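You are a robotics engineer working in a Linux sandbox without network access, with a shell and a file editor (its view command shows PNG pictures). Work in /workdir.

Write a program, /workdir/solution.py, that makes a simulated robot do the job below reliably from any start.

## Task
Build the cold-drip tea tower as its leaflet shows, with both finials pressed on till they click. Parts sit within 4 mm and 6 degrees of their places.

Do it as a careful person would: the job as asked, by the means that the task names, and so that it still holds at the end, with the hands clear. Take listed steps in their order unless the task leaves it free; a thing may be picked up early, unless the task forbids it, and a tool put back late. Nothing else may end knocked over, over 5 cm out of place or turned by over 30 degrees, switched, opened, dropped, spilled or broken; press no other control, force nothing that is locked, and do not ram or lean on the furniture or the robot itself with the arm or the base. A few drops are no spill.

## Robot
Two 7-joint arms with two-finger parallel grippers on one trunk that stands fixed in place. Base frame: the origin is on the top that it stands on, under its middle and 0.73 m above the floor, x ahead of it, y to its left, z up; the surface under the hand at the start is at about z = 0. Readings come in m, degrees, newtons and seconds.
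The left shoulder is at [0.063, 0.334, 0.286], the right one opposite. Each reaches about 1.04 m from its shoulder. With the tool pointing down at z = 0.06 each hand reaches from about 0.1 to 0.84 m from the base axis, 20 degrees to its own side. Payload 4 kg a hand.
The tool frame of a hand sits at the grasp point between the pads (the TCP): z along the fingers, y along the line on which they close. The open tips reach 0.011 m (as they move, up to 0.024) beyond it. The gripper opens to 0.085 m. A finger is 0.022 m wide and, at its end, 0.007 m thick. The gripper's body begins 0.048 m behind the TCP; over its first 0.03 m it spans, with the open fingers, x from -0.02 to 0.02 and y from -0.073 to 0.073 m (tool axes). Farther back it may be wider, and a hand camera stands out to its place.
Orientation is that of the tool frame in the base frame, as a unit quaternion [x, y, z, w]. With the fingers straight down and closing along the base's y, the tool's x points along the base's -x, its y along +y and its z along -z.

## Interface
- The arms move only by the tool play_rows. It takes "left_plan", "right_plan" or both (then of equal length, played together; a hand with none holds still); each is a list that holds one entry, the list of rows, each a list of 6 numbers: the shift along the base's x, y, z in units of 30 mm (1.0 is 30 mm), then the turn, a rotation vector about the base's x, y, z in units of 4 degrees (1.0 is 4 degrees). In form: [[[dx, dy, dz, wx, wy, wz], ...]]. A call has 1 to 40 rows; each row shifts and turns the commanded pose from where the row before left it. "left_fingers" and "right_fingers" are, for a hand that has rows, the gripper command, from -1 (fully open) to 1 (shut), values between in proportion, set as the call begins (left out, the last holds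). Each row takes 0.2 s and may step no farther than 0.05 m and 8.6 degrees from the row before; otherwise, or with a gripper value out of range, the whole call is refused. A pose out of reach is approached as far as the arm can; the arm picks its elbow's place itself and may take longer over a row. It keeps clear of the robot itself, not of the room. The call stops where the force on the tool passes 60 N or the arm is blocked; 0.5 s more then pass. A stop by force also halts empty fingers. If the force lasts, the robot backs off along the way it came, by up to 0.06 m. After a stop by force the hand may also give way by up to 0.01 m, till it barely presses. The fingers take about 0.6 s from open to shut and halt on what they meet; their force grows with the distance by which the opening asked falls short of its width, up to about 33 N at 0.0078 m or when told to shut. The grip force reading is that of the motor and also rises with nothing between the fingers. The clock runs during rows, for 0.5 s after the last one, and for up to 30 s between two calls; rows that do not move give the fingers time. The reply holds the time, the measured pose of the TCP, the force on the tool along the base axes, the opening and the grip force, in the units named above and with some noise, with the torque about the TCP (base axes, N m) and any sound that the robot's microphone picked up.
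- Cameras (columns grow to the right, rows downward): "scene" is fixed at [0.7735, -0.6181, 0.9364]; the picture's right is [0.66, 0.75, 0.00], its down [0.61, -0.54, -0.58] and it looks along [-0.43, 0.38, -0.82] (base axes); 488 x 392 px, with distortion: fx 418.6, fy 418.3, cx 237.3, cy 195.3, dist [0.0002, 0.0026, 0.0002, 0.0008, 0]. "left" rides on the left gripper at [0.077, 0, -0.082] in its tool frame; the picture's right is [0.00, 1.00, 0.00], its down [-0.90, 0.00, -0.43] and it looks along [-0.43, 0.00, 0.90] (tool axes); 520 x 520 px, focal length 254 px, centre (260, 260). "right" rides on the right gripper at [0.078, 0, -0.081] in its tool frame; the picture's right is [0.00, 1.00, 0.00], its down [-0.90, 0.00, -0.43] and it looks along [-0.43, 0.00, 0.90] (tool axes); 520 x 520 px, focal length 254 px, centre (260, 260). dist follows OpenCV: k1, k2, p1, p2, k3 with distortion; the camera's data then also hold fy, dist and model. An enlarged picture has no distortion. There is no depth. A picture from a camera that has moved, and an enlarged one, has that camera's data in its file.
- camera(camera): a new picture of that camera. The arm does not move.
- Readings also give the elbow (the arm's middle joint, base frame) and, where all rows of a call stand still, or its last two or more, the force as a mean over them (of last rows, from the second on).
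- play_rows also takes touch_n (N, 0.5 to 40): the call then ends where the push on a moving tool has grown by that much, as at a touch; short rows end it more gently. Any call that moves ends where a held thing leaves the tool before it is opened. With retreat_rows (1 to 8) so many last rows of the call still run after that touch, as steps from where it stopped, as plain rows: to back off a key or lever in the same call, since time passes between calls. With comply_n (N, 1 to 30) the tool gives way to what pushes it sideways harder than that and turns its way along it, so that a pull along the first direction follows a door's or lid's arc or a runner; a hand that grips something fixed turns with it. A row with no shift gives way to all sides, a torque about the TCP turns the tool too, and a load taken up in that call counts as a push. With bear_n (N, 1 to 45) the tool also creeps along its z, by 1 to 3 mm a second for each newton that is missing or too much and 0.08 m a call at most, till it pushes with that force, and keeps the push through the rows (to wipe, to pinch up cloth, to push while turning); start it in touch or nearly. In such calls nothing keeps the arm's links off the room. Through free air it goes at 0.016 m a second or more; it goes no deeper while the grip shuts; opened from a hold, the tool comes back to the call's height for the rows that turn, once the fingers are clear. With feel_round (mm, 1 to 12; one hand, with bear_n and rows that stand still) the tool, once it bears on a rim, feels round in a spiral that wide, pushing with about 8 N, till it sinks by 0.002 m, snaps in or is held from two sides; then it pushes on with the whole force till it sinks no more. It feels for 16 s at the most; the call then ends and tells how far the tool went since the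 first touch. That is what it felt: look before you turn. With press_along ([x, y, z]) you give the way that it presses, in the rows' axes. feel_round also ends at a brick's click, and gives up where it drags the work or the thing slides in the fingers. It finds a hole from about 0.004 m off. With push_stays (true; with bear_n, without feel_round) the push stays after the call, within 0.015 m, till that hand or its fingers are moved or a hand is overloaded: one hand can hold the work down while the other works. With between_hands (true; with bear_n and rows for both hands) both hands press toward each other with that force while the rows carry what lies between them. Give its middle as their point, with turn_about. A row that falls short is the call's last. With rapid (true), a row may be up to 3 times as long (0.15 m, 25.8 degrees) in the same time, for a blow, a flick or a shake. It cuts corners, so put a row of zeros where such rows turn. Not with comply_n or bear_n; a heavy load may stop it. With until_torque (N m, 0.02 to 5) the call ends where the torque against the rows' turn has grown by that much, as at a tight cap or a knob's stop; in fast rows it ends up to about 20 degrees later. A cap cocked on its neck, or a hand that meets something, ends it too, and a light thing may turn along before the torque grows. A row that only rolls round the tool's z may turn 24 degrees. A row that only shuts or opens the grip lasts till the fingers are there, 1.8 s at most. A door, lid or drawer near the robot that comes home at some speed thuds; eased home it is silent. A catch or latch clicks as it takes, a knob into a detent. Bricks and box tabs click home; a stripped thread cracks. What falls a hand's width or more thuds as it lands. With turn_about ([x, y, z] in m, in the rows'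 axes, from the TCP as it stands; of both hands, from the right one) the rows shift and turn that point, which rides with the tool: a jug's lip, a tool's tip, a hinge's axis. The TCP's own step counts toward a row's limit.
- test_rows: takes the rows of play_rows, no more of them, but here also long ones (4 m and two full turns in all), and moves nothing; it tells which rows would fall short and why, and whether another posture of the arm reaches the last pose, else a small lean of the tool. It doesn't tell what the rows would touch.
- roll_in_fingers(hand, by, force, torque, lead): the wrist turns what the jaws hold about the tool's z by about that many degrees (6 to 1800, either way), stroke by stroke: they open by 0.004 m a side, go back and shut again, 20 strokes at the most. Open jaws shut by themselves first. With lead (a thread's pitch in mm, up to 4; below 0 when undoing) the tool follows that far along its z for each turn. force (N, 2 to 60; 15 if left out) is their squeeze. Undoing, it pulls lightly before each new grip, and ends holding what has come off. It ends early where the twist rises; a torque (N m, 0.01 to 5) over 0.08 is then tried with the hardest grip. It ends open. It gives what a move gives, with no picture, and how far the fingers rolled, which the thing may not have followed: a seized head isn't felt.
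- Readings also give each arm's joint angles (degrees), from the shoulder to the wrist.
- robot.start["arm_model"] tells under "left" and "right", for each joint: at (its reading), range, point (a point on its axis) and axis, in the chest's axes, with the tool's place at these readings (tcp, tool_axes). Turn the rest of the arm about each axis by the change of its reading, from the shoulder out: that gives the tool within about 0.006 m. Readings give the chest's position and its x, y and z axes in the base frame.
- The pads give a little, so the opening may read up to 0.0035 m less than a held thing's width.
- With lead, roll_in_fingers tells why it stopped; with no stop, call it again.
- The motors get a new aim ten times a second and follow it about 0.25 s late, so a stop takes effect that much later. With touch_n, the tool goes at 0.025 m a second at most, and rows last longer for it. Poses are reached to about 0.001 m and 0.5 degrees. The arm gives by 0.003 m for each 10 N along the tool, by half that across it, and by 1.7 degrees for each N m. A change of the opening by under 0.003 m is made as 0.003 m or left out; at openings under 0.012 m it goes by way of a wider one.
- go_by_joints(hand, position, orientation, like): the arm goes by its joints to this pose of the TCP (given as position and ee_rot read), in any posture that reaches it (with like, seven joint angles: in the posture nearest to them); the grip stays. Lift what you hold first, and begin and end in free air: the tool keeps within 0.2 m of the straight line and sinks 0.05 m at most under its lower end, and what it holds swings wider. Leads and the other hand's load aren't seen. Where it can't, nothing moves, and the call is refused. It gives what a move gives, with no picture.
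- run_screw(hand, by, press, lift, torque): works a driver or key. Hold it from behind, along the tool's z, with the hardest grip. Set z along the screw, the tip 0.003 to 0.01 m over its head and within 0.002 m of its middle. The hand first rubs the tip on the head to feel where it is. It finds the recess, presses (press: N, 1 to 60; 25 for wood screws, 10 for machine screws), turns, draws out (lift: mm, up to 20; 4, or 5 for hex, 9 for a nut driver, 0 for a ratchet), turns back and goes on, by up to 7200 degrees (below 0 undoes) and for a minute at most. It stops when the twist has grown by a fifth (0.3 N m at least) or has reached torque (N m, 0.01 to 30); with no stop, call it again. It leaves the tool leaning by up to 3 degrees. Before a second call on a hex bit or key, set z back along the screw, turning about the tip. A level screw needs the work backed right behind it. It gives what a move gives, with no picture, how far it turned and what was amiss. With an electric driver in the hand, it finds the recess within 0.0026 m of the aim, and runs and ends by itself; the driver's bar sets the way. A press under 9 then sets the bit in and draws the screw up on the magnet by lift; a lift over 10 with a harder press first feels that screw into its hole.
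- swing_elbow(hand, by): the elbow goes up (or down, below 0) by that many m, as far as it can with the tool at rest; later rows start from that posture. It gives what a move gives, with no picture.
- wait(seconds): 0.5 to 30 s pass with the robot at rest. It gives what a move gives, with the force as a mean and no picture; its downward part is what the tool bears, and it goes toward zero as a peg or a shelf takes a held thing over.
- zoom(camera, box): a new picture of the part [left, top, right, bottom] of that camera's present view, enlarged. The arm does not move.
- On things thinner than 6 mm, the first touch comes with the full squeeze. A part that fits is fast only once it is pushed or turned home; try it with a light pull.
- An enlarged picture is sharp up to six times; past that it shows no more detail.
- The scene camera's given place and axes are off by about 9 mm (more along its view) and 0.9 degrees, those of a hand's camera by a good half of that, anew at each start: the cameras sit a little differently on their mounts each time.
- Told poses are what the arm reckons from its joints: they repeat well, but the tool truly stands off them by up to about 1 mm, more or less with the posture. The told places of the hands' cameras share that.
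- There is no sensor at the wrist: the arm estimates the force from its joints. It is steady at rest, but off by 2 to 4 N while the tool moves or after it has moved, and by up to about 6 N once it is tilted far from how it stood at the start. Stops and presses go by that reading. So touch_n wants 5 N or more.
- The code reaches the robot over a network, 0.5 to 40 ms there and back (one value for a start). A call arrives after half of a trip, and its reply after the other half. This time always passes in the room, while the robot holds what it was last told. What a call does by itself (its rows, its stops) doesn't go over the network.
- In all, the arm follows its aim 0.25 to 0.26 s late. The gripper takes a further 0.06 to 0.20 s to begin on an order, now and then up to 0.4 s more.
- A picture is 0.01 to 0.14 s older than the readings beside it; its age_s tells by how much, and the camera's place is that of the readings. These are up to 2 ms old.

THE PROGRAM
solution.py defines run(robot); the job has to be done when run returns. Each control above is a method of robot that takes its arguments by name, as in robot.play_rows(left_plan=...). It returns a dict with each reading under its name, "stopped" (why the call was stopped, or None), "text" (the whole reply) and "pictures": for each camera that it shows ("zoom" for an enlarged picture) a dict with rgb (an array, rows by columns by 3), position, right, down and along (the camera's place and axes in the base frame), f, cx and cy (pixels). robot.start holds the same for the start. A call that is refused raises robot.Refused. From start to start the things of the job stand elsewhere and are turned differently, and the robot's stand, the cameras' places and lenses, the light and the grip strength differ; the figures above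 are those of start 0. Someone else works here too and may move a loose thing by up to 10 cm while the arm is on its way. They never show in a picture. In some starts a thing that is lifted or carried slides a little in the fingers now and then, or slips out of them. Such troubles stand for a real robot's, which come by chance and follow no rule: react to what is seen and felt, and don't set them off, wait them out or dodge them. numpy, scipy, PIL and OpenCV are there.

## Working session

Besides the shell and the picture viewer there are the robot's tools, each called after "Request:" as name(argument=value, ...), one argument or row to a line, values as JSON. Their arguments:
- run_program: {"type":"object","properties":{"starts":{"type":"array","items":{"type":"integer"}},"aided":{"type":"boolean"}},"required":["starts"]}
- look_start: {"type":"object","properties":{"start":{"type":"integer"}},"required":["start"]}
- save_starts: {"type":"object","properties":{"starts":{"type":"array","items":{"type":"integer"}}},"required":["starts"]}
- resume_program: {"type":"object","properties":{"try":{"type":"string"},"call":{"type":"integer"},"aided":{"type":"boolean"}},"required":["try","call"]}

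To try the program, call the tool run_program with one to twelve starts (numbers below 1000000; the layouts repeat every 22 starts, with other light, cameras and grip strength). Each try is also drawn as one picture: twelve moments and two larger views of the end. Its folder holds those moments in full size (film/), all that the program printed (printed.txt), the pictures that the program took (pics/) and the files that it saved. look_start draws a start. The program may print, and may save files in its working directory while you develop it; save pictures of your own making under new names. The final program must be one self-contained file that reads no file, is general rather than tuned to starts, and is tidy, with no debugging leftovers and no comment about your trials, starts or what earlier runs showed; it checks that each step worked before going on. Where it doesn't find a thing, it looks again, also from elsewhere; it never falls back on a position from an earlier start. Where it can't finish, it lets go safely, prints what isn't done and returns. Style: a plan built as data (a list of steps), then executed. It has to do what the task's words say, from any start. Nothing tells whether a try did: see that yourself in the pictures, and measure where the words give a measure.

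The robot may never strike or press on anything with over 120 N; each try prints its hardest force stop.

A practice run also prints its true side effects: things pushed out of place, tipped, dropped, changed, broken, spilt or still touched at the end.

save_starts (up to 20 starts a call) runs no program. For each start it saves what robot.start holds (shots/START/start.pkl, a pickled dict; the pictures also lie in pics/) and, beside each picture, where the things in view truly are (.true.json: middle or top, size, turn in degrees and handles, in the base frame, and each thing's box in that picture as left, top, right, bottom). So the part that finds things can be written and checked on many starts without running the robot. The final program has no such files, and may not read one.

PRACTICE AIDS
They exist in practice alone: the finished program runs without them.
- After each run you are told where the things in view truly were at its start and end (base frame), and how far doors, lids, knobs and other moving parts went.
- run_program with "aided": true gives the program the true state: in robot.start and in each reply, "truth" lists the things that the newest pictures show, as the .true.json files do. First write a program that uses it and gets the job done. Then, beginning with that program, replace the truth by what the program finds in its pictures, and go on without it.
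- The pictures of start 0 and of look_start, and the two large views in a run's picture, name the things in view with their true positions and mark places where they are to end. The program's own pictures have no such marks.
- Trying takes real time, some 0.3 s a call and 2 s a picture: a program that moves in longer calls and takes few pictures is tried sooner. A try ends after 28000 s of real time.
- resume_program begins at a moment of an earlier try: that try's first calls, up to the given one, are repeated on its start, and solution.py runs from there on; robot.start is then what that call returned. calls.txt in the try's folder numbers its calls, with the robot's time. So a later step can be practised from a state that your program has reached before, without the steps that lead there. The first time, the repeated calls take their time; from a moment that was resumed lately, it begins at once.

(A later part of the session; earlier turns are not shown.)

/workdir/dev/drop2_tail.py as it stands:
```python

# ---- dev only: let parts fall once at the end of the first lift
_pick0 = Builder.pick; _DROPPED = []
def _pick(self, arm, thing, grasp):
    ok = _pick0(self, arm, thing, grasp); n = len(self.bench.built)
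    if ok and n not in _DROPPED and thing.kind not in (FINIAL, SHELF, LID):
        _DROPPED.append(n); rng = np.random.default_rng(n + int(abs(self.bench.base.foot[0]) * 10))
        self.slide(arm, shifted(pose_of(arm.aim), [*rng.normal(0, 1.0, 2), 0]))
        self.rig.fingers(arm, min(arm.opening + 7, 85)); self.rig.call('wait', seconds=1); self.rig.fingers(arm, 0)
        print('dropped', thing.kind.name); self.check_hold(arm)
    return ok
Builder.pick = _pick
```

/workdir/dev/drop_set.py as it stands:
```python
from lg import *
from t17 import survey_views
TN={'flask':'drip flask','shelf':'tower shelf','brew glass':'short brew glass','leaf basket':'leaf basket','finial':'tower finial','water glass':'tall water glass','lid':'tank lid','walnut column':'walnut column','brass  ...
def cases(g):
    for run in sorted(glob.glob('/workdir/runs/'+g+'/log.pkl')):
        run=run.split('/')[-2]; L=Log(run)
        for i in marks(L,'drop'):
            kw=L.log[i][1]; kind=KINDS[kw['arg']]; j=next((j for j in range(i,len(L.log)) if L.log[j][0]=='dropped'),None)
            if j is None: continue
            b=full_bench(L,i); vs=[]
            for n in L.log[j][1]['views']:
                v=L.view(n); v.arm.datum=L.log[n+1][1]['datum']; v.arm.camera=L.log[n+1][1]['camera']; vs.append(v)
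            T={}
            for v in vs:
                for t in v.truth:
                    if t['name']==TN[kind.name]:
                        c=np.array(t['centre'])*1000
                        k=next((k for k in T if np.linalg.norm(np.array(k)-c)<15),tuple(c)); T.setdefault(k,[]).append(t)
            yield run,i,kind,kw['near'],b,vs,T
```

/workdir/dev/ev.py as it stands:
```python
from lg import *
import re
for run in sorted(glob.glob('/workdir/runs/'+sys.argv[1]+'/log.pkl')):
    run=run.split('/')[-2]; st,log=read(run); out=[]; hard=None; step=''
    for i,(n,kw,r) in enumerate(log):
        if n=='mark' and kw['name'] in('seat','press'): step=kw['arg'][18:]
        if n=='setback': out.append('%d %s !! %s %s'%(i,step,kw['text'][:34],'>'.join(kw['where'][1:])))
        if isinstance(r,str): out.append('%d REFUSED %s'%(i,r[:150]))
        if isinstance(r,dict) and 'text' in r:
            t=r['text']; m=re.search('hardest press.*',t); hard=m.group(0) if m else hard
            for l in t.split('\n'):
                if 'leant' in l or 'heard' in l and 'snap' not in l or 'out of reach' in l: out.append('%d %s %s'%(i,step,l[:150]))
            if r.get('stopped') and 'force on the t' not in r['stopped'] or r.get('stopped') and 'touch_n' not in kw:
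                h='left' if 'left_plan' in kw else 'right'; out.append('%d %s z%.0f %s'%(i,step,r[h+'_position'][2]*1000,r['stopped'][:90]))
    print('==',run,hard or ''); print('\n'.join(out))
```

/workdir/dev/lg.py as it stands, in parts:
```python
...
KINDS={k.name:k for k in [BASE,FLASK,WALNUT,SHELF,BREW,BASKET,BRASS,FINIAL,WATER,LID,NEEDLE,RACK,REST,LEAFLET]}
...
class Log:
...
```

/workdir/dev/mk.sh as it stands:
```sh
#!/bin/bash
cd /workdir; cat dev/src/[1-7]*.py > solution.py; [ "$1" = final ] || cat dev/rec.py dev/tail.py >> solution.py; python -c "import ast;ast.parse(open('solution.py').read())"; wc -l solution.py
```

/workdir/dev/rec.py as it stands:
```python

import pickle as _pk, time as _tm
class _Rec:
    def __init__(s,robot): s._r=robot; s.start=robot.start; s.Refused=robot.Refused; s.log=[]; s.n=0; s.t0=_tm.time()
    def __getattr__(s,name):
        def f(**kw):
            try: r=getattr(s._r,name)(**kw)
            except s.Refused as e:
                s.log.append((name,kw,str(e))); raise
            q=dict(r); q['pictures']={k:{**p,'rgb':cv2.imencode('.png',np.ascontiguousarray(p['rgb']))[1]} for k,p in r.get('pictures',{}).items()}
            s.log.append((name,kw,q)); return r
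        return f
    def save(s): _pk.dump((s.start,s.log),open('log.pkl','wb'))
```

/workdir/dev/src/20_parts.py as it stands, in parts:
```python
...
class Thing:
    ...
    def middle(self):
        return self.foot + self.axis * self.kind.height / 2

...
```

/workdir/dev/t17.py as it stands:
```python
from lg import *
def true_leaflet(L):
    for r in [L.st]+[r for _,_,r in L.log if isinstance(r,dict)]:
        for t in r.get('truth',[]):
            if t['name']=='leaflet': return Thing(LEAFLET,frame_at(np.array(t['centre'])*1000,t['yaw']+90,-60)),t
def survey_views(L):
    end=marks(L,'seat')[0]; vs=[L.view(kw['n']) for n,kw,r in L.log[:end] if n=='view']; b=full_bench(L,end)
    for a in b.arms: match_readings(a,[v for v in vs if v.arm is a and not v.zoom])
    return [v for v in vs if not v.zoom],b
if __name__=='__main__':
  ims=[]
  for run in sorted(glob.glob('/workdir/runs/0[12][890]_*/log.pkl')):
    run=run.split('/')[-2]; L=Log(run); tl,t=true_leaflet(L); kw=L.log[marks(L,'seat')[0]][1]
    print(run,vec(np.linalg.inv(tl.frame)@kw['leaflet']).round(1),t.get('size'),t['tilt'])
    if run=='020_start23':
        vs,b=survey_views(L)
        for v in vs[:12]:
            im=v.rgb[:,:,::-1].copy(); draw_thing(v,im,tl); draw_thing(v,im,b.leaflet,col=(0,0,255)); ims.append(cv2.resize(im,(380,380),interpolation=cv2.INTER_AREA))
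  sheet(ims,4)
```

Request:
run_program(
  starts=[39,56,42,65,60,71],
  aided=true,
)

```text
start 39: the program ran to its end; ended at 875 s after 529 calls; force stops 0; side effects: none; picture: runs/027_start39/film.png
truly, at the start (base frame, m): tower base middle [0.333, 0.097, 0.02], turned 179.0 degrees; drip flask middle [0.315, -0.065, 0.04], turned 112.0 degrees; walnut column middle [0.651, 0.237, 0.067], turned 177.0 degrees; brass column middle [0.647, 0.167, 0.059], turned 177.0 degrees; tower shelf middle [0.604, 0.065, 0.021], turned -158.0 degrees; walnut column middle [0.576, 0.241, 0.067], turned 177.0 degrees; brass column middle [0.572, 0.171, 0.059], turned 177.0 degrees; tower shelf middle [0.637, -0.019, 0.021], turned -158.0 degrees; short brew glass middle [0.172, 0.097, 0.032], turned 113.0 degrees; leaf basket middle [0.238, 0.229, 0.024], turned -172.0 degrees; tall water glass middle [0.111, -0.003, 0.044], turned 67.0 degrees; tank lid middle [0.109, 0.211, 0.009], turned -100.0 degrees; drip needle middle [0.509, 0.21, 0.071], turned 177.0 degrees; tower finial middle [0.107, 0.102, 0.011], turned -120.0 degrees; tower finial middle [0.031, 0.138, 0.011], turned 167.0 degrees; leaflet middle [0.425, -0.289, 0.133], turned 171.0 degrees
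truly, at the end (base frame, m): tower base middle [0.333, 0.097, 0.02], turned 179.0 degrees; drip flask middle [0.333, 0.097, 0.056], turned 111.0 degrees; walnut column middle [0.393, 0.096, 0.083], turned -137.0 degrees; brass column middle [0.393, 0.095, 0.18], turned -170.0 degrees; tower shelf middle [0.333, 0.096, 0.217], turned 178.0 degrees; walnut column middle [0.273, 0.098, 0.083], turned 131.0 degrees; brass column middle [0.273, 0.098, 0.18], turned -169.0 degrees; tower shelf middle [0.333, 0.097, 0.122], turned 179.0 degrees; short brew glass middle [0.333, 0.097, 0.145], turned -8.0 degrees; leaf basket middle [0.333, 0.097, 0.163], turned 172.0 degrees; tall water glass middle [0.333, 0.097, 0.252], turned 66.0 degrees; tank lid middle [0.333, 0.097, 0.299], turned -101.0 degrees; drip needle middle [0.333, 0.097, 0.277], turned 146.0 degrees; tower finial middle [0.393, 0.095, 0.236], turned -44.0 degrees; tower finial middle [0.273, 0.098, 0.236], turned 60.0 degrees; leaflet middle [0.425, -0.289, 0.133], turned 171.0 degrees
panel 6: seat the finial (second): no clear path for the right hand
panel 6: seat the finial (second): the finial is not where it was
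panel 6: seat the finial (second): the finial is not where it was
The tower is built.
t 874.7 real 1003

start 56: the program ran to its end; ended at 814 s after 485 calls; force stops 0; side effects: none; picture: runs/027_start56/film.png
truly, at the start (base frame, m): tower base middle [0.342, -0.175, 0.02], turned -29.0 degrees; drip flask middle [0.392, -0.01, 0.04], turned -166.0 degrees; walnut column middle [0.642, -0.335, 0.067], turned 139.0 degrees; brass column middle [0.596, -0.388, 0.059], turned 139.0 degrees; tower shelf middle [0.477, -0.389, 0.021], turned 137.0 degrees; walnut column middle [0.586, -0.286, 0.067], turned 139.0 degrees; brass column middle [0.54, -0.339, 0.059], turned 139.0 degrees; tower shelf middle [0.416, -0.455, 0.021], turned 137.0 degrees; short brew glass middle [0.194, 0.094, 0.032], turned -150.0 degrees; leaf basket middle [0.149, 0.18, 0.024], turned 34.0 degrees; tall water glass middle [0.033, -0.217, 0.044], turned -122.0 degrees; tank lid middle [0.202, -0.06, 0.009], turned -33.0 degrees; drip needle middle [0.514, -0.269, 0.071], turned 139.0 degrees; tower finial middle [0.226, 0.027, 0.011], turned 22.0 degrees; tower finial middle [0.118, -0.158, 0.011], turned -68.0 degrees; leaflet middle [0.352, -0.641, 0.133], turned 139.0 degrees
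truly, at the end (base frame, m): tower base middle [0.342, -0.175, 0.02], turned -29.0 degrees; drip flask middle [0.342, -0.175, 0.056], turned -180.0 degrees; walnut column middle [0.289, -0.146, 0.083], turned 84.0 degrees; brass column middle [0.394, -0.204, 0.18], turned 111.0 degrees; tower shelf middle [0.342, -0.175, 0.217], turned 151.0 degrees; walnut column middle [0.394, -0.204, 0.083], turned 126.0 degrees; brass column middle [0.289, -0.146, 0.18], turned 140.0 degrees; tower shelf middle [0.343, -0.175, 0.122], turned 151.0 degrees; short brew glass middle [0.342, -0.174, 0.145], turned 151.0 degrees; leaf basket middle [0.342, -0.174, 0.163], turned 20.0 degrees; tall water glass middle [0.342, -0.175, 0.252], turned 90.0 degrees; tank lid middle [0.343, -0.174, 0.299], turned -91.0 degrees; drip needle middle [0.343, -0.174, 0.277], turned 155.0 degrees; tower finial middle [0.394, -0.204, 0.236], turned -1.0 degrees; tower finial middle [0.289, -0.146, 0.236], turned -61.0 degrees; leaflet middle [0.352, -0.641, 0.133], turned 139.0 degrees
The tower is built.
t 814.5 real 941

start 42: the program ran to its end; ended at 849 s after 511 calls; force stops 0; side effects: none; picture: runs/027_start42/film.png
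truly, at the start (base frame, m): tower base middle [0.312, 0.111, 0.02], turned -167.0 degrees; drip flask middle [0.406, -0.052, 0.04], turned -86.0 degrees; walnut column middle [0.7, 0.24, 0.067], turned 178.0 degrees; brass column middle [0.698, 0.17, 0.059], turned 178.0 degrees; tower shelf middle [0.587, 0.065, 0.021], turned -170.0 degrees; walnut column middle [0.625, 0.243, 0.067], turned 178.0 degrees; brass column middle [0.623, 0.173, 0.059], turned 178.0 degrees; tower shelf middle [0.603, -0.023, 0.021], turned -170.0 degrees; short brew glass middle [0.129, 0.057, 0.032], turned 0.0 degrees; leaf basket middle [0.137, 0.167, 0.024], turned 107.0 degrees; tall water glass middle [0.156, -0.043, 0.044], turned 134.0 degrees; tank lid middle [0.138, -0.167, 0.009], turned 76.0 degrees; drip needle middle [0.559, 0.21, 0.071], turned 178.0 degrees; tower finial middle [0.358, 0.233, 0.011], turned 85.0 degrees; tower finial middle [0.243, 0.279, 0.011], turned 176.0 degrees; leaflet middle [0.508, -0.257, 0.133], turned -162.0 degrees
truly, at the end (base frame, m): tower base middle [0.312, 0.111, 0.02], turned -167.0 degrees; drip flask middle [0.312, 0.111, 0.056], turned -73.0 degrees; walnut column middle [0.37, 0.125, 0.083], turned -124.0 degrees; brass column middle [0.37, 0.125, 0.18], turned -154.0 degrees; tower shelf middle [0.312, 0.111, 0.217], turned -166.0 degrees; walnut column middle [0.253, 0.097, 0.083], turned 150.0 degrees; brass column middle [0.253, 0.097, 0.18], turned -156.0 degrees; tower shelf middle [0.312, 0.112, 0.122], turned -167.0 degrees; short brew glass middle [0.312, 0.111, 0.145], turned -62.0 degrees; leaf basket middle [0.311, 0.111, 0.163], turned 119.0 degrees; tall water glass middle [0.313, 0.111, 0.252], turned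 160.0 degrees; tank lid middle [0.312, 0.11, 0.299], turned 77.0 degrees; drip needle middle [0.313, 0.111, 0.277], turned -169.0 degrees; tower finial middle [0.253, 0.097, 0.236], turned -152.0 degrees; tower finial middle [0.37, 0.125, 0.236], turned 74.0 degrees; leaflet middle [0.508, -0.257, 0.133], turned -162.0 degrees
panel 6: seat the finial (first): the finial is not where it was
panel 8: seat the lid: the lid is not where it was
The tower is built.
t 848.6 real 972

start 65: the program ran to its end; ended at 829 s after 485 calls; force stops 0; side effects: none; picture: runs/027_start65/film.png
truly, at the start (base frame, m): tower base middle [0.302, 0.25, 0.02], turned -95.0 degrees; drip flask middle [0.139, 0.251, 0.04], turned 73.0 degrees; walnut column middle [0.651, 0.316, 0.067], turned -153.0 degrees; brass column middle [0.683, 0.253, 0.059], turned -153.0 degrees; tower shelf middle [0.625, 0.097, 0.021], turned -174.0 degrees; walnut column middle [0.585, 0.281, 0.067], turned -153.0 degrees; brass column middle [0.617, 0.219, 0.059], turned -153.0 degrees; tower shelf middle [0.635, 0.008, 0.021], turned -174.0 degrees; short brew glass middle [0.099, 0.056, 0.032], turned -67.0 degrees; leaf basket middle [0.279, -0.044, 0.024], turned -105.0 degrees; tall water glass middle [0.166, 0.155, 0.044], turned 44.0 degrees; tank lid middle [0.376, -0.024, 0.009], turned 156.0 degrees; drip needle middle [0.543, 0.22, 0.071], turned -153.0 degrees; tower finial middle [0.429, 0.267, 0.011], turned 74.0 degrees; leaflet middle [0.581, -0.234, 0.133], turned 171.0 degrees; shelf rest middle [0.63, 0.053, 0.008], turned -174.0 degrees
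truly, at the end (base frame, m): tower base middle [0.302, 0.25, 0.02], turned -95.0 degrees; drip flask middle [0.303, 0.251, 0.056], turned 68.0 degrees; walnut column middle [0.296, 0.191, 0.083], turned 67.0 degrees; tower shelf middle [0.302, 0.25, 0.217], turned -95.0 degrees; tower shelf middle [0.301, 0.25, 0.122], turned -95.0 degrees; short brew glass middle [0.301, 0.251, 0.145], turned -178.0 degrees; leaf basket middle [0.3, 0.252, 0.163], turned -21.0 degrees; tall water glass middle [0.302, 0.249, 0.252], turned 38.0 degrees; tank lid middle [0.303, 0.249, 0.299], turned 128.0 degrees; drip needle middle [0.302, 0.249, 0.277], turned -128.0 degrees; tower finial middle [0.296, 0.191, 0.236], turned -98.0 degrees; tower finial middle [0.307, 0.31, 0.236], turned 99.0 degrees; leaflet middle [0.581, -0.234, 0.133], turned 171.0 degrees
The tower is built.
t 829.2 real 965

start 60: the program ran to its end; ended at 797 s after 484 calls; force stops 0; side effects: none; picture: runs/027_start60/film.png
truly, at the start (base frame, m): tower base middle [0.265, -0.288, 0.02], turned -141.0 degrees; drip flask middle [0.129, 0.123, 0.04], turned -80.0 degrees; walnut column middle [0.679, -0.325, 0.067], turned 122.0 degrees; brass column middle [0.619, -0.362, 0.059], turned 122.0 degrees; tower shelf middle [0.489, -0.353, 0.021], turned 130.0 degrees; walnut column middle [0.639, -0.262, 0.067], turned 122.0 degrees; brass column middle [0.579, -0.299, 0.059], turned 122.0 degrees; tower shelf middle [0.42, -0.412, 0.021], turned 130.0 degrees; short brew glass middle [0.412, -0.144, 0.032], turned -33.0 degrees; leaf basket middle [0.275, -0.067, 0.024], turned 35.0 degrees; tall water glass middle [0.149, -0.204, 0.044], turned -93.0 degrees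; tank lid middle [0.398, -0.034, 0.009], turned 173.0 degrees; drip needle middle [0.574, -0.225, 0.071], turned 122.0 degrees; tower finial middle [0.212, -0.03, 0.011], turned -76.0 degrees; tower finial middle [0.057, -0.063, 0.011], turned 35.0 degrees; leaflet middle [0.265, -0.622, 0.133], turned 136.0 degrees
truly, at the end (base frame, m): tower base middle [0.265, -0.288, 0.02], turned -141.0 degrees; drip flask middle [0.265, -0.288, 0.056], turned -117.0 degrees; walnut column middle [0.311, -0.251, 0.083], turned 101.0 degrees; brass column middle [0.311, -0.251, 0.18], turned 160.0 degrees; tower shelf middle [0.264, -0.287, 0.122], turned -141.0 degrees; tower shelf middle [0.264, -0.288, 0.217], turned -141.0 degrees; short brew glass middle [0.264, -0.287, 0.145], turned -54.0 degrees; leaf basket middle [0.263, -0.287, 0.163], turned -1.0 degrees; tall water glass middle [0.264, -0.289, 0.252], turned -69.0 degrees; tank lid middle [0.263, -0.29, 0.299], turned 134.0 degrees; drip needle middle [0.263, -0.29, 0.277], turned 116.0 degrees; tower finial middle [0.218, -0.325, 0.236], turned -79.0 degrees; tower finial middle [0.311, -0.251, 0.236], turned 51.0 degrees; leaflet middle [0.265, -0.622, 0.133], turned 136.0 degrees
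panel 2: seat the walnut column (first): the walnut column is not where it was
panel 6: seat the finial (second): no clear path for the left hand
The tower is built.
t 797.3 real 926

start 71: the program ran to its end; ended at 992 s after 528 calls; force stops 0; side effects: none; picture: runs/027_start71/film.png
truly, at the start (base frame, m): tower base middle [0.3, 0.143, 0.02], turned 178.0 degrees; drip flask middle [0.027, 0.101, 0.04], turned -12.0 degrees; walnut column middle [0.667, 0.26, 0.067], turned 163.0 degrees; brass column middle [0.647, 0.194, 0.059], turned 163.0 degrees; tower shelf middle [0.591, 0.095, 0.021], turned 169.0 degrees; walnut column middle [0.595, 0.282, 0.067], turned 163.0 degrees; brass column middle [0.575, 0.215, 0.059], turned 163.0 degrees; tower shelf middle [0.574, 0.007, 0.021], turned 169.0 degrees; short brew glass middle [0.065, -0.127, 0.032], turned 50.0 degrees; leaf basket middle [0.172, -0.053, 0.024], turned 57.0 degrees; tall water glass middle [0.262, -0.011, 0.044], turned -169.0 degrees; tank lid middle [-0.055, 0.201, 0.009], turned 118.0 degrees; drip needle middle [0.523, 0.268, 0.071], turned 163.0 degrees; tower finial middle [0.17, 0.247, 0.011], turned 26.0 degrees; tower finial middle [0.31, 0.266, 0.011], turned -82.0 degrees; leaflet middle [0.535, -0.206, 0.133], turned -170.0 degrees
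truly, at the end (base frame, m): tower base middle [0.3, 0.143, 0.02], turned 178.0 degrees; drip flask middle [0.3, 0.143, 0.056], turned -14.0 degrees; walnut column middle [0.24, 0.145, 0.083], turned 86.0 degrees; brass column middle [0.36, 0.141, 0.18], turned 177.0 degrees; tower shelf middle [0.3, 0.143, 0.217], turned 178.0 degrees; walnut column middle [0.36, 0.141, 0.083], turned 146.0 degrees; brass column middle [0.24, 0.145, 0.18], turned 176.0 degrees; tower shelf middle [0.301, 0.144, 0.122], turned 178.0 degrees; short brew glass middle [0.301, 0.143, 0.145], turned 48.0 degrees; leaf basket middle [0.3, 0.144, 0.163], turned 131.0 degrees; tall water glass middle [0.301, 0.142, 0.252], turned -138.0 degrees; tank lid middle [0.3, 0.142, 0.299], turned 3.0 degrees; drip needle middle [0.3, 0.142, 0.277], turned 176.0 degrees; tower finial middle [0.24, 0.145, 0.236], turned -36.0 degrees; tower finial middle [0.36, 0.141, 0.236], turned -113.0 degrees; leaflet middle [0.535, -0.206, 0.133], turned -170.0 degrees
panel 6: seat the finial (second): no clear path for the right hand
panel 6: seat the finial (second): no clear path for the right hand
panel 6: seat the finial (second): no clear path for the right hand
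The tower is built.
t 992.5 real 1098
```

```bash
cd /workdir/dev; python ev.py '027*' | cut -c1-200; cat > t43.py <<'E'
# for every Missing setback: estimate against truth
from lg import *
from drop_set import TN
for run in sorted(glob.glob('/workdir/runs/'+sys.argv[1]+'/log.pkl')):
    run=run.split('/')[-2]; L=Log(run)
    for i,(n,kw,r) in enumerate(L.log):
        if n=='setback' and 'not where' in kw['text'] and kw['where'][-1] in('sight','take_hold','inspect'):
            f=[k for m,k,_ in L.log[max(i-45,0):i] if m=='fit']; j=max(j for j in range(i) if L.log[j][0] in('zoom','camera')); f=[k for m,k,_ in L.log[j:i] if m=='fit']
            if not f: print(run,i,'no fit'); continue
            k=KINDS[f[0]['kinds'][0]]; th=Thing(k,f[0]['before'][0]); T=[t for _,_,r in L.log[j:j+60] if isinstance(r,dict) for t in r.get('truth',[]) if t['name']==TN[k.name]]
            t=min(T,key=lambda t:np.linalg.norm(np.array(t['centre'])*1000-th.middle)) if T else None
            print(run,i,'pic',j,k.name,kw['where'][-3:],'believed',th.middle.round(0),round(th.lean),'true',t and (t['centre'],t['tilt']),'best q %.2f'%max(x['q'] for x in f))
E
python t43.py '027*'
```

```text
== 027_start39 
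849 finial (second) !! no clear path for the right hand fetch>shift>put_down>lower>check_links>refuse
852 finial (second) heard: thud
852 finial (second) z190 stopped in row 11 (right hand): the held thing left the tool; the commanded pose is now th
854 finial (second) !! the finial is not where it was park>go>arrive>check_hold
925 finial (second) heard: thud
925 finial (second) z180 stopped in row 38 (right hand): the held thing left the tool; the commanded pose is now th
927 finial (second) !! the finial is not where it was fetch>shift>put_down>go>arrive>check_hold
== 027_start42 
679 finial (first) !! the finial is not where it was fetch>shift>pick>take_hold>sight
1173 lid z88 stopped in row 7 (left hand): the held thing left the tool; the commanded pose is now the 
1175 lid !! the lid is not where it was fetch>pick>rise>slide>arrive>check_hold
== 027_start56 

== 027_start60 
174 walnut column (first) !! the walnut column is not where it  fetch>pick>take_hold>sight
957 finial (second) !! no clear path for the left hand fetch>shift>put_down>lower>check_links>refuse
== 027_start65 

== 027_start71 
800 finial (second) !! no clear path for the right hand fetch>shift>pick>take_hold>overlook>go>refuse
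813 finial (second) !! no clear path for the right hand fetch>shift>pick>take_hold>overlook>go>refuse
966 finial (second) !! no clear path for the right hand fetch>shift>put_down>go>refuse
027_start42 679 pic 676 finial ['pick', 'take_hold', 'sight'] believed [243. 279.  11.] 86 true ([0.344, 0.271, 0.011], 85) best q 0.58
027_start60 174 pic 171 walnut column ['pick', 'take_hold', 'sight'] believed [ 664. -317.   66.] 0 true ([0.679, -0.325, 0.067], 0) best q 0.49
```

```bash
cd /workdir/dev; python lg.py 027_start39 838 856 | grep -v "   fit" | cut -c1-170; python lg.py 027_start60 945 1030 | grep -v "   fit" | cut -c1-170; python lg.py 027_start71 790 975 | grep -v "   fit" | grep -v zoom | cut -c1-150
```

```text
838 play r 10 {'touch_n': 8} t538 [ 39.9 137.9  28.3   7.6  29.8] o40.0 f [-2.  2.  3.] q3 -1  
839 zoom right [221, 267, 307, 353]
842 play r 1  t539 [ 40.1 137.7  28.4   7.1  29.8] o40.0 f [-2.  2.  1.] q3 -1  
843 play r 1 {'fingers': 1.0} t540 [ 40.1 137.8  28.7   7.1  29.8] o21.6 f [-2.  2.  2.] q3 -1  
844 play r 6  t542 [ 39.6 137.6  78.1   7.1  29.8] o21.6 f [-1.  1.  0.] q3 -0  
845 ## put_down 
846 play r 27  t548 [ 45.3 126.2 135.5 174.5 -43.4] o21.6 f [-4.  1.  1.] q3 -49  
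847 play r 6  t551 [ 46.5 145.2  86.  210.2 -55.3] o21.6 f [-1.  2.  0.] q3 -50  
848 ## lower 
849 !! {'text': 'no clear path for the right hand', 'where': ['seat', 'fetch', 'shift', 'put_down', 'lower', 'check_links', 'refuse']}
850 ## recover no clear path for the right hand
851 play r 13 {'touch_n': 15} t554 [ 46.7 145.7 146.3 210.1 -55.3] o21.6 f [-2.  2.  2.] q3 -51  
852 play r 38  t557 [ 20.3 145.1 190.3 140.8 -37. ] o0.0 f [-1.  3. -2.] q3 -47 stopped in row 11 (right hand): the held thing lef ['heard: thud']
853 wait r 0 {'seconds': 1} t559 [ 20.4 145.1 190.1 140.9 -37. ] o0.0 f [-1.  3. -1.] q3 -47  
854 !! {'text': 'the finial is not where it was', 'where': ['recover', 'park', 'go', 'arrive', 'check_hold']}
855 ## recover the finial is not where it was
945 play l 1  t628 [231.2 -50.1  76.7 212.   44. ] o40.0 f [-3. -0. -1.] q3 -8  
946 play l 10 {'touch_n': 8} t631 [230.1 -50.   26.2 212.   44. ] o40.0 f [-2. -0. -1.] q3 -8  
947 zoom left [212, 259, 298, 345]
950 play l 1  t632 [229.3 -50.3  26.6 211.5  44. ] o40.4 f [-2. -1. -1.] q3 -8  
951 play l 1 {'fingers': 1.0} t633 [230.1 -49.9  26.6 211.5  44. ] o21.2 f [-2. -1. -1.] q3 -8  
952 play l 6  t634 [229.4 -49.6  76.6 211.5  44. ] o20.8 f [-1. -2. -2.] q3 -9  
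953 ## put_down 
954 play l 40  t643 [227.2 -46.6 191.6  29.9 -41.3] o20.8 f [-2. -1. -1.] q3 23  
955 play l 3  t644 [226.7 -46.7  89.5  29.9 -41.3] o20.8 f [-2. -1. -1.] q3 22  
956 ## lower 
957 !! {'text': 'no clear path for the left hand', 'where': ['seat', 'fetch', 'shift', 'put_down', 'lower', 'check_links', 'refuse']}
958 ## recover no clear path for the left hand
959 play l 12 {'touch_n': 15} t647 [226.6 -47.  150.   29.9 -41.3] o20.8 f [-2. -2. -2.] q3 23  
960 play l 20  t652 [416.7 459.9 430.   19.9   0.2] o20.8 f [ 0. -2. -1.] q3 54  
961 go_b l 0  t655 [416.9 460.3 429.7  19.9   0.5] o20.8 f [-0. -2. -1.] q3 1  
962 ## seat panel 6: seat the finial (second)
963 ## line_up 
964 play l 27  t661 [ 310.  -203.3  317.2  253.5  -39.8] o20.8 f [-0.  1. -1.] q3 -45  
965 go_b l 0  t664 [ 309.9 -203.5  317.2  253.5  -39.9] o20.8 f [-1. -1.  0.] q3 -2  
966 play l 2  t665 [ 283.1 -224.   314.2  248.6  -41.2] o20.8 f [-0.  0. -1.] q3 -4  
967 zoom left [132, 153, 357, 378]
970 play l 3  t666 [ 348.4 -249.8  303.2  248.6  -41.7] o20.8 f [-1.  1. -1.] q3 -4  
971 zoom left [210, 152, 436, 378]
974 play l 3  t668 [ 314.1 -237.4  287.4  248.7  -41.8] o20.8 f [-1.  1. -0.] q3 -4  
975 zoom left [170, 141, 408, 379]
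978 zoom left [213, 258, 299, 344]
990 play l 3 {'touch_n': 14} t670 [ 315.6 -237.4  274.6  248.7  -41.4] o20.8 f [-1. -0.  1.] q3 -4  
991 ## lower 
992 play l 9 {'touch_n': 8} t672 [ 316.9 -238.4  253.8  248.8  -41.6] o20.8 f [-1. -1.  8.] q3 -6  
993 ## let_go 
994 play l 1 {'fingers': 0.06} t674 [ 317.3 -238.3  253.9  248.8  -41.6] o39.6 f [-2. -2.  1.] q3 -6  
995 play l 6  t676 [ 315.4 -237.2  298.6  248.7  -41.4] o39.6 f [-1.  0. -1.] q3 -4  
996 zoom left [214, 267, 300, 353]
999 ## press panel 6: press the finial (second)
1000 play l 10 {'fingers': 1.0} t678 [ 311.1 -250.6  305.3  -60.    -0. ] o0.0 f [-0. -0. -2.] q3 24  
1001 zoom left [214, 75, 489, 350]
1004 zoom left [214, 219, 300, 305]
1007 play l 2 {'fingers': 1.0} t680 [ 310.9 -251.8  305.6  -60.     0. ] o0.0 f [ 0. -1. -1.] q3 24  
1008 play l 1  t680 [ 310.6 -251.   282.7  -60.1    0. ] o0.0 f [ 0. -1.  0.] q3 23  
1009 play l 21 {'touch_n': 18} t685 [ 311.2 -252.   273.9  -60.1   -0.4] o0.0 f [-1.  0.  0.] q3 23 stopped in row 21 (left hand): the force on the to ['heard: snap']
1010 play l 2  t686 [ 310.1 -250.8  305.1  -60.1    0.4] o0.0 f [-1. -1.  0.] q3 23  
1011 ## seat panel 7: seat the water glass
1012 ## pick 
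1013 play l 18 {'fingers': -0.79} t690 [ 149.4 -203.6  159.8   29.9   15.4] o76.0 f [ 0. -2. -0.] q3 33  
1014 go_b l 0  t693 [ 149.2 -203.6  159.6   29.8   15.4] o76.0 f [-0. -1. -1.] q3 0  
1015 zoom left [184, 134, 336, 286]
1018 play l 5 {'touch_n': 8} t694 [ 149.4 -203.4  136.5   29.9   14.9] o76.0 f [ 0. -2.  0.] q3 0  
1019 zoom left [181, 152, 336, 307]
1022 play l 1  t695 [ 149.6 -203.4  136.9   29.9   15. ] o76.0 f [ 0. -2.  0.] q3 0  
1023 play l 13 {'touch_n': 8} t698 [ 149.5 -203.3   76.9   29.9   14.9] o76.0 f [-1. -0.  1.] q3 -1  
1024 zoom left [150, 192, 363, 405]
1027 play l 1  t699 [ 149.7 -203.4   77.4   29.9   15. ] o76.0 f [-1. -0.  1.] q3 -1  
1028 play l 1 {'fingers': 1.0} t701 [ 149.7 -203.6   77.3   29.9   15. ] o57.2 f [-1. -0.  1.] q3 -1  
1029 play l 7  t702 [ 149.1 -203.5  137.1   29.9   14.9] o57.2 f [-0. -1. -2.] q3 0  
790 play r 1  t550 [360.  141.5 282.   60.    0.3] o0.0 f [ 3. -0.  1.] q3 -11  
791 play r 20 {'touch_n': 18} t554 [360.2 142.5 274.8  60.   -0.2] o0.0 f [2. 1. 1.] q3 -11 stopped in row 17 (right hand): the force on the t ['heard
792 play r 2  t554 [359.2 140.2 305.7  60.    0.2] o0.0 f [ 2.  1. -0.] q3 -11  
793 ## seat panel 6: seat the finial (second)
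794 ## shift 
795 ## pick 
796 play r 26 {'fingers': 0.06} t569 [161.3 156.4 176.8 195.3  29.3] o40.2 f [1. 2. 1.] q3 -32  
797 go_b r 0  t571 [160.8 156.8 177.6 195.3  29.4] o40.2 f [1. 1. 1.] q3 -2  
798 play r 9 {'fingers': 0.06} t575 [148.3 178.8  77.9 232.   19.5] o40.2 f [ 1. -2.  2.] q3 -10  
799 go_b r 0  t576 [148.1 178.5  77.8 231.9  19.7] o40.2 f [2. 2. 0.] q3 -2  
800 !! {'text': 'no clear path for the right hand', 'where': ['seat', 'fetch', 'shift', 'pick', 'take_hold', 'overlook', 'go', 'refuse']}
801 ## recover no clear path for the right hand
802 play r 12 {'touch_n': 15} t582 [148.7 179.2 138.2 231.9  19.7] o40.2 f [2. 1. 1.] q3 -9  
803 play r 37  t591 [ 429.4 -237.6  431.7   13.9   -0. ] o40.2 f [2. 2. 1.] q3 38  
804 go_b r 0  t593 [ 429.4 -237.4  432.3   14.    -0. ] o40.2 f [ 2.  0. -0.] q3 0  
805 ## search 
806 ## seat panel 6: seat the finial (second)
807 ## shift 
808 ## pick 
809 play r 23 {'fingers': 0.06} t606 [148.7 177.7 177.3  33.9 -23.1] o40.2 f [3. 0. 2.] q3 -10  
810 go_b r 0  t608 [149.5 177.5 177.7  34.  -23.2] o40.2 f [ 1.  2. -0.] q3 -0  
811 play r 26 {'fingers': 0.06} t614 [156.3 178.8 221.8  78.9 -28.5] o40.2 f [2. 1. 0.] q3 -6  
812 go_b r 0  t615 [156.4 178.9 221.7  78.9 -28.6] o40.2 f [1. 1. 0.] q3 -0  
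813 !! {'text': 'no clear path for the right hand', 'where': ['seat', 'fetch', 'shift', 'pick', 'take_hold', 'overlook', 'go', 'refuse']}
814 ## recover no clear path for the right hand
815 play r 22  t622 [ 428.5 -237.9  431.1   14.1   -0.2] o40.2 f [-0.  2.  1.] q3 29  
816 go_b r 0  t624 [ 428.6 -237.8  431.3   14.1   -0.2] o40.2 f [ 3.  0. -1.] q3 4  
817 ## search 
818 ## seat panel 6: seat the finial (second)
819 ## shift 
820 ## pick 
821 play r 23 {'fingers': 0.06} t636 [167.6 245.5 159.4   4.3  15. ] o40.2 f [ 0. -1.  2.] q3 -15  
855 play r 17 {'touch_n': 8} t642 [167.8 245.6  78.5   5.7  15. ] o40.2 f [ 3. -0.  2.] q3 -15  
859 play r 1  t643 [167.7 245.6  78.9   5.7  15. ] o40.2 f [ 3. -0.  2.] q3 -15  
860 play r 11 {'touch_n': 8} t645 [167.6 245.5  27.7   5.2  15.1] o40.2 f [0. 2. 3.] q3 -14  
864 play r 1  t646 [167.7 245.6  28.3   5.2  15. ] o40.2 f [0. 2. 3.] q3 -14  
865 play r 1 {'fingers': 1.0} t647 [167.8 245.4  28.2   4.7  14.9] o21.5 f [2. 1. 3.] q3 -14  
866 play r 6  t650 [167.6 244.9  77.1   4.8  15.1] o21.5 f [1. 1. 0.] q3 -14  
867 ## put_down 
868 play r 40  t661 [ 66.5 118.7 190.9 173.8  14.6] o21.5 f [3. 1. 0.] q3 -47  
869 play r 6  t664 [ 77.6 119.6  98.9 156.2  14.9] o21.5 f [2. 1. 1.] q3 -39  
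870 go_b r 0  t666 [ 77.4 120.3  99.7 156.2  14.9] o21.5 f [ 1.  1. -0.] q3 -0  
871 play r 2  t667 [ 82.3 119.2  79.1 150.   14.7] o21.5 f [1. 2. 2.] q3 1  
872 ## lower 
873 play r 19 {'touch_n': 8} t672 [ 82.3 119.2  28.3 150.1  14.7] o21.5 f [1. 0. 2.] q3 1 stopped in row 19 (right hand): the force on the t 
874 wait r 0 {'seconds': 1} t673 [ 82.4 119.2  28.3 150.1  14.7] o21.5 f [1. 1. 2.] q3 1  
875 ## let_go 
876 play r 1 {'fingers': 0.06} t674 [ 82.3 119.2  28.2 150.1  15.2] o40.2 f [2. 3. 3.] q3 1  
877 play r 5  t676 [ 82.7 118.9  68.1 150.2  15.2] o40.2 f [ 1.  3. -2.] q3 0  
878 ## shift 
879 ## pick 
880 play r 36 {'fingers': 0.06} t686 [ 92.6 113.  159.2 -30.1  38.2] o40.2 f [ 1. -1.  2.] q3 16  
914 ## shift 
915 ## pick 
916 play r 3 {'fingers': 0.06} t691 [ 91.7 115.2 159.5 -38.   44. ] o40.2 f [-0. -1. -2.] q3 14  
950 play r 17 {'touch_n': 8} t696 [ 90.7 115.2  76.5 -38.   43.9] o40.2 f [ 2. -0.  0.] q3 11  
954 play r 1  t697 [ 90.6 115.1  76.8 -38.   43.9] o40.2 f [ 2. -0.  0.] q3 11  
955 play r 10 {'touch_n': 8} t699 [ 90.6 115.4  26.7 -38.   43.9] o40.2 f [-0. -1.  2.] q3 10  
959 play r 1  t700 [ 90.8 115.4  26.6 -37.5  44. ] o40.2 f [ 1. -2. -0.] q3 10  
960 play r 1 {'fingers': 1.0} t701 [ 90.8 115.2  27.  -37.5  44. ] o21.1 f [ 2. -2.  0.] q3 10  
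961 play r 6  t703 [ 90.8 115.   76.1 -37.4  43.9] o21.1 f [ 1. -3. -4.] q3 11  
962 ## put_down 
963 play r 40  t715 [ 87.7  84.1 321.5 185.1 -35.6] o21.1 f [ 2. -2. -1.] q3 20  
964 play r 2  t716 [ 88.   84.6 325.2 199.5 -38.4] o21.1 f [ 2. -1. -0.] q3 16  
965 go_b r 0  t717 [ 88.5  84.8 325.5 199.4 -38.6] o21.1 f [ 2. -3. -1.] q3 -2  
966 !! {'text': 'no clear path for the right hand', 'where': ['seat', 'fetch', 'shift', 'put_down', 'go', 'refuse']}
967 ## recover no clear path for the right hand
968 ## put_down 
969 play r 40  t728 [ 91.9 114.6 112.1 -37.7  44. ] o21.1 f [1. 0. 0.] q3 26  
970 play r 1  t729 [ 91.6 114.6  77.1 -37.7  44. ] o21.1 f [0. 2. 1.] q3 24  
971 ## lower 
972 play r 19 {'touch_n': 8} t733 [ 91.2 115.9  27.1 -37.7  44. ] o21.1 f [ 0. -0.  2.] q3 22 stopped in row 19 (right hand): the force on the t 
973 wait r 0 {'seconds': 1} t735 [ 91.2 115.9  27.1 -37.7  44. ] o21.1 f [ 0. -0.  2.] q3 22  
974 ## let_go 
```

```bash
cd /workdir/dev; cp -r src src_027; sed -i 's/ and thing.kind not in (FINIAL, SHELF, LID)//' drop2_tail.py; ./mk.sh; cat drop2_tail.py >> ../solution.py
```

```text
2129 solution.py
```

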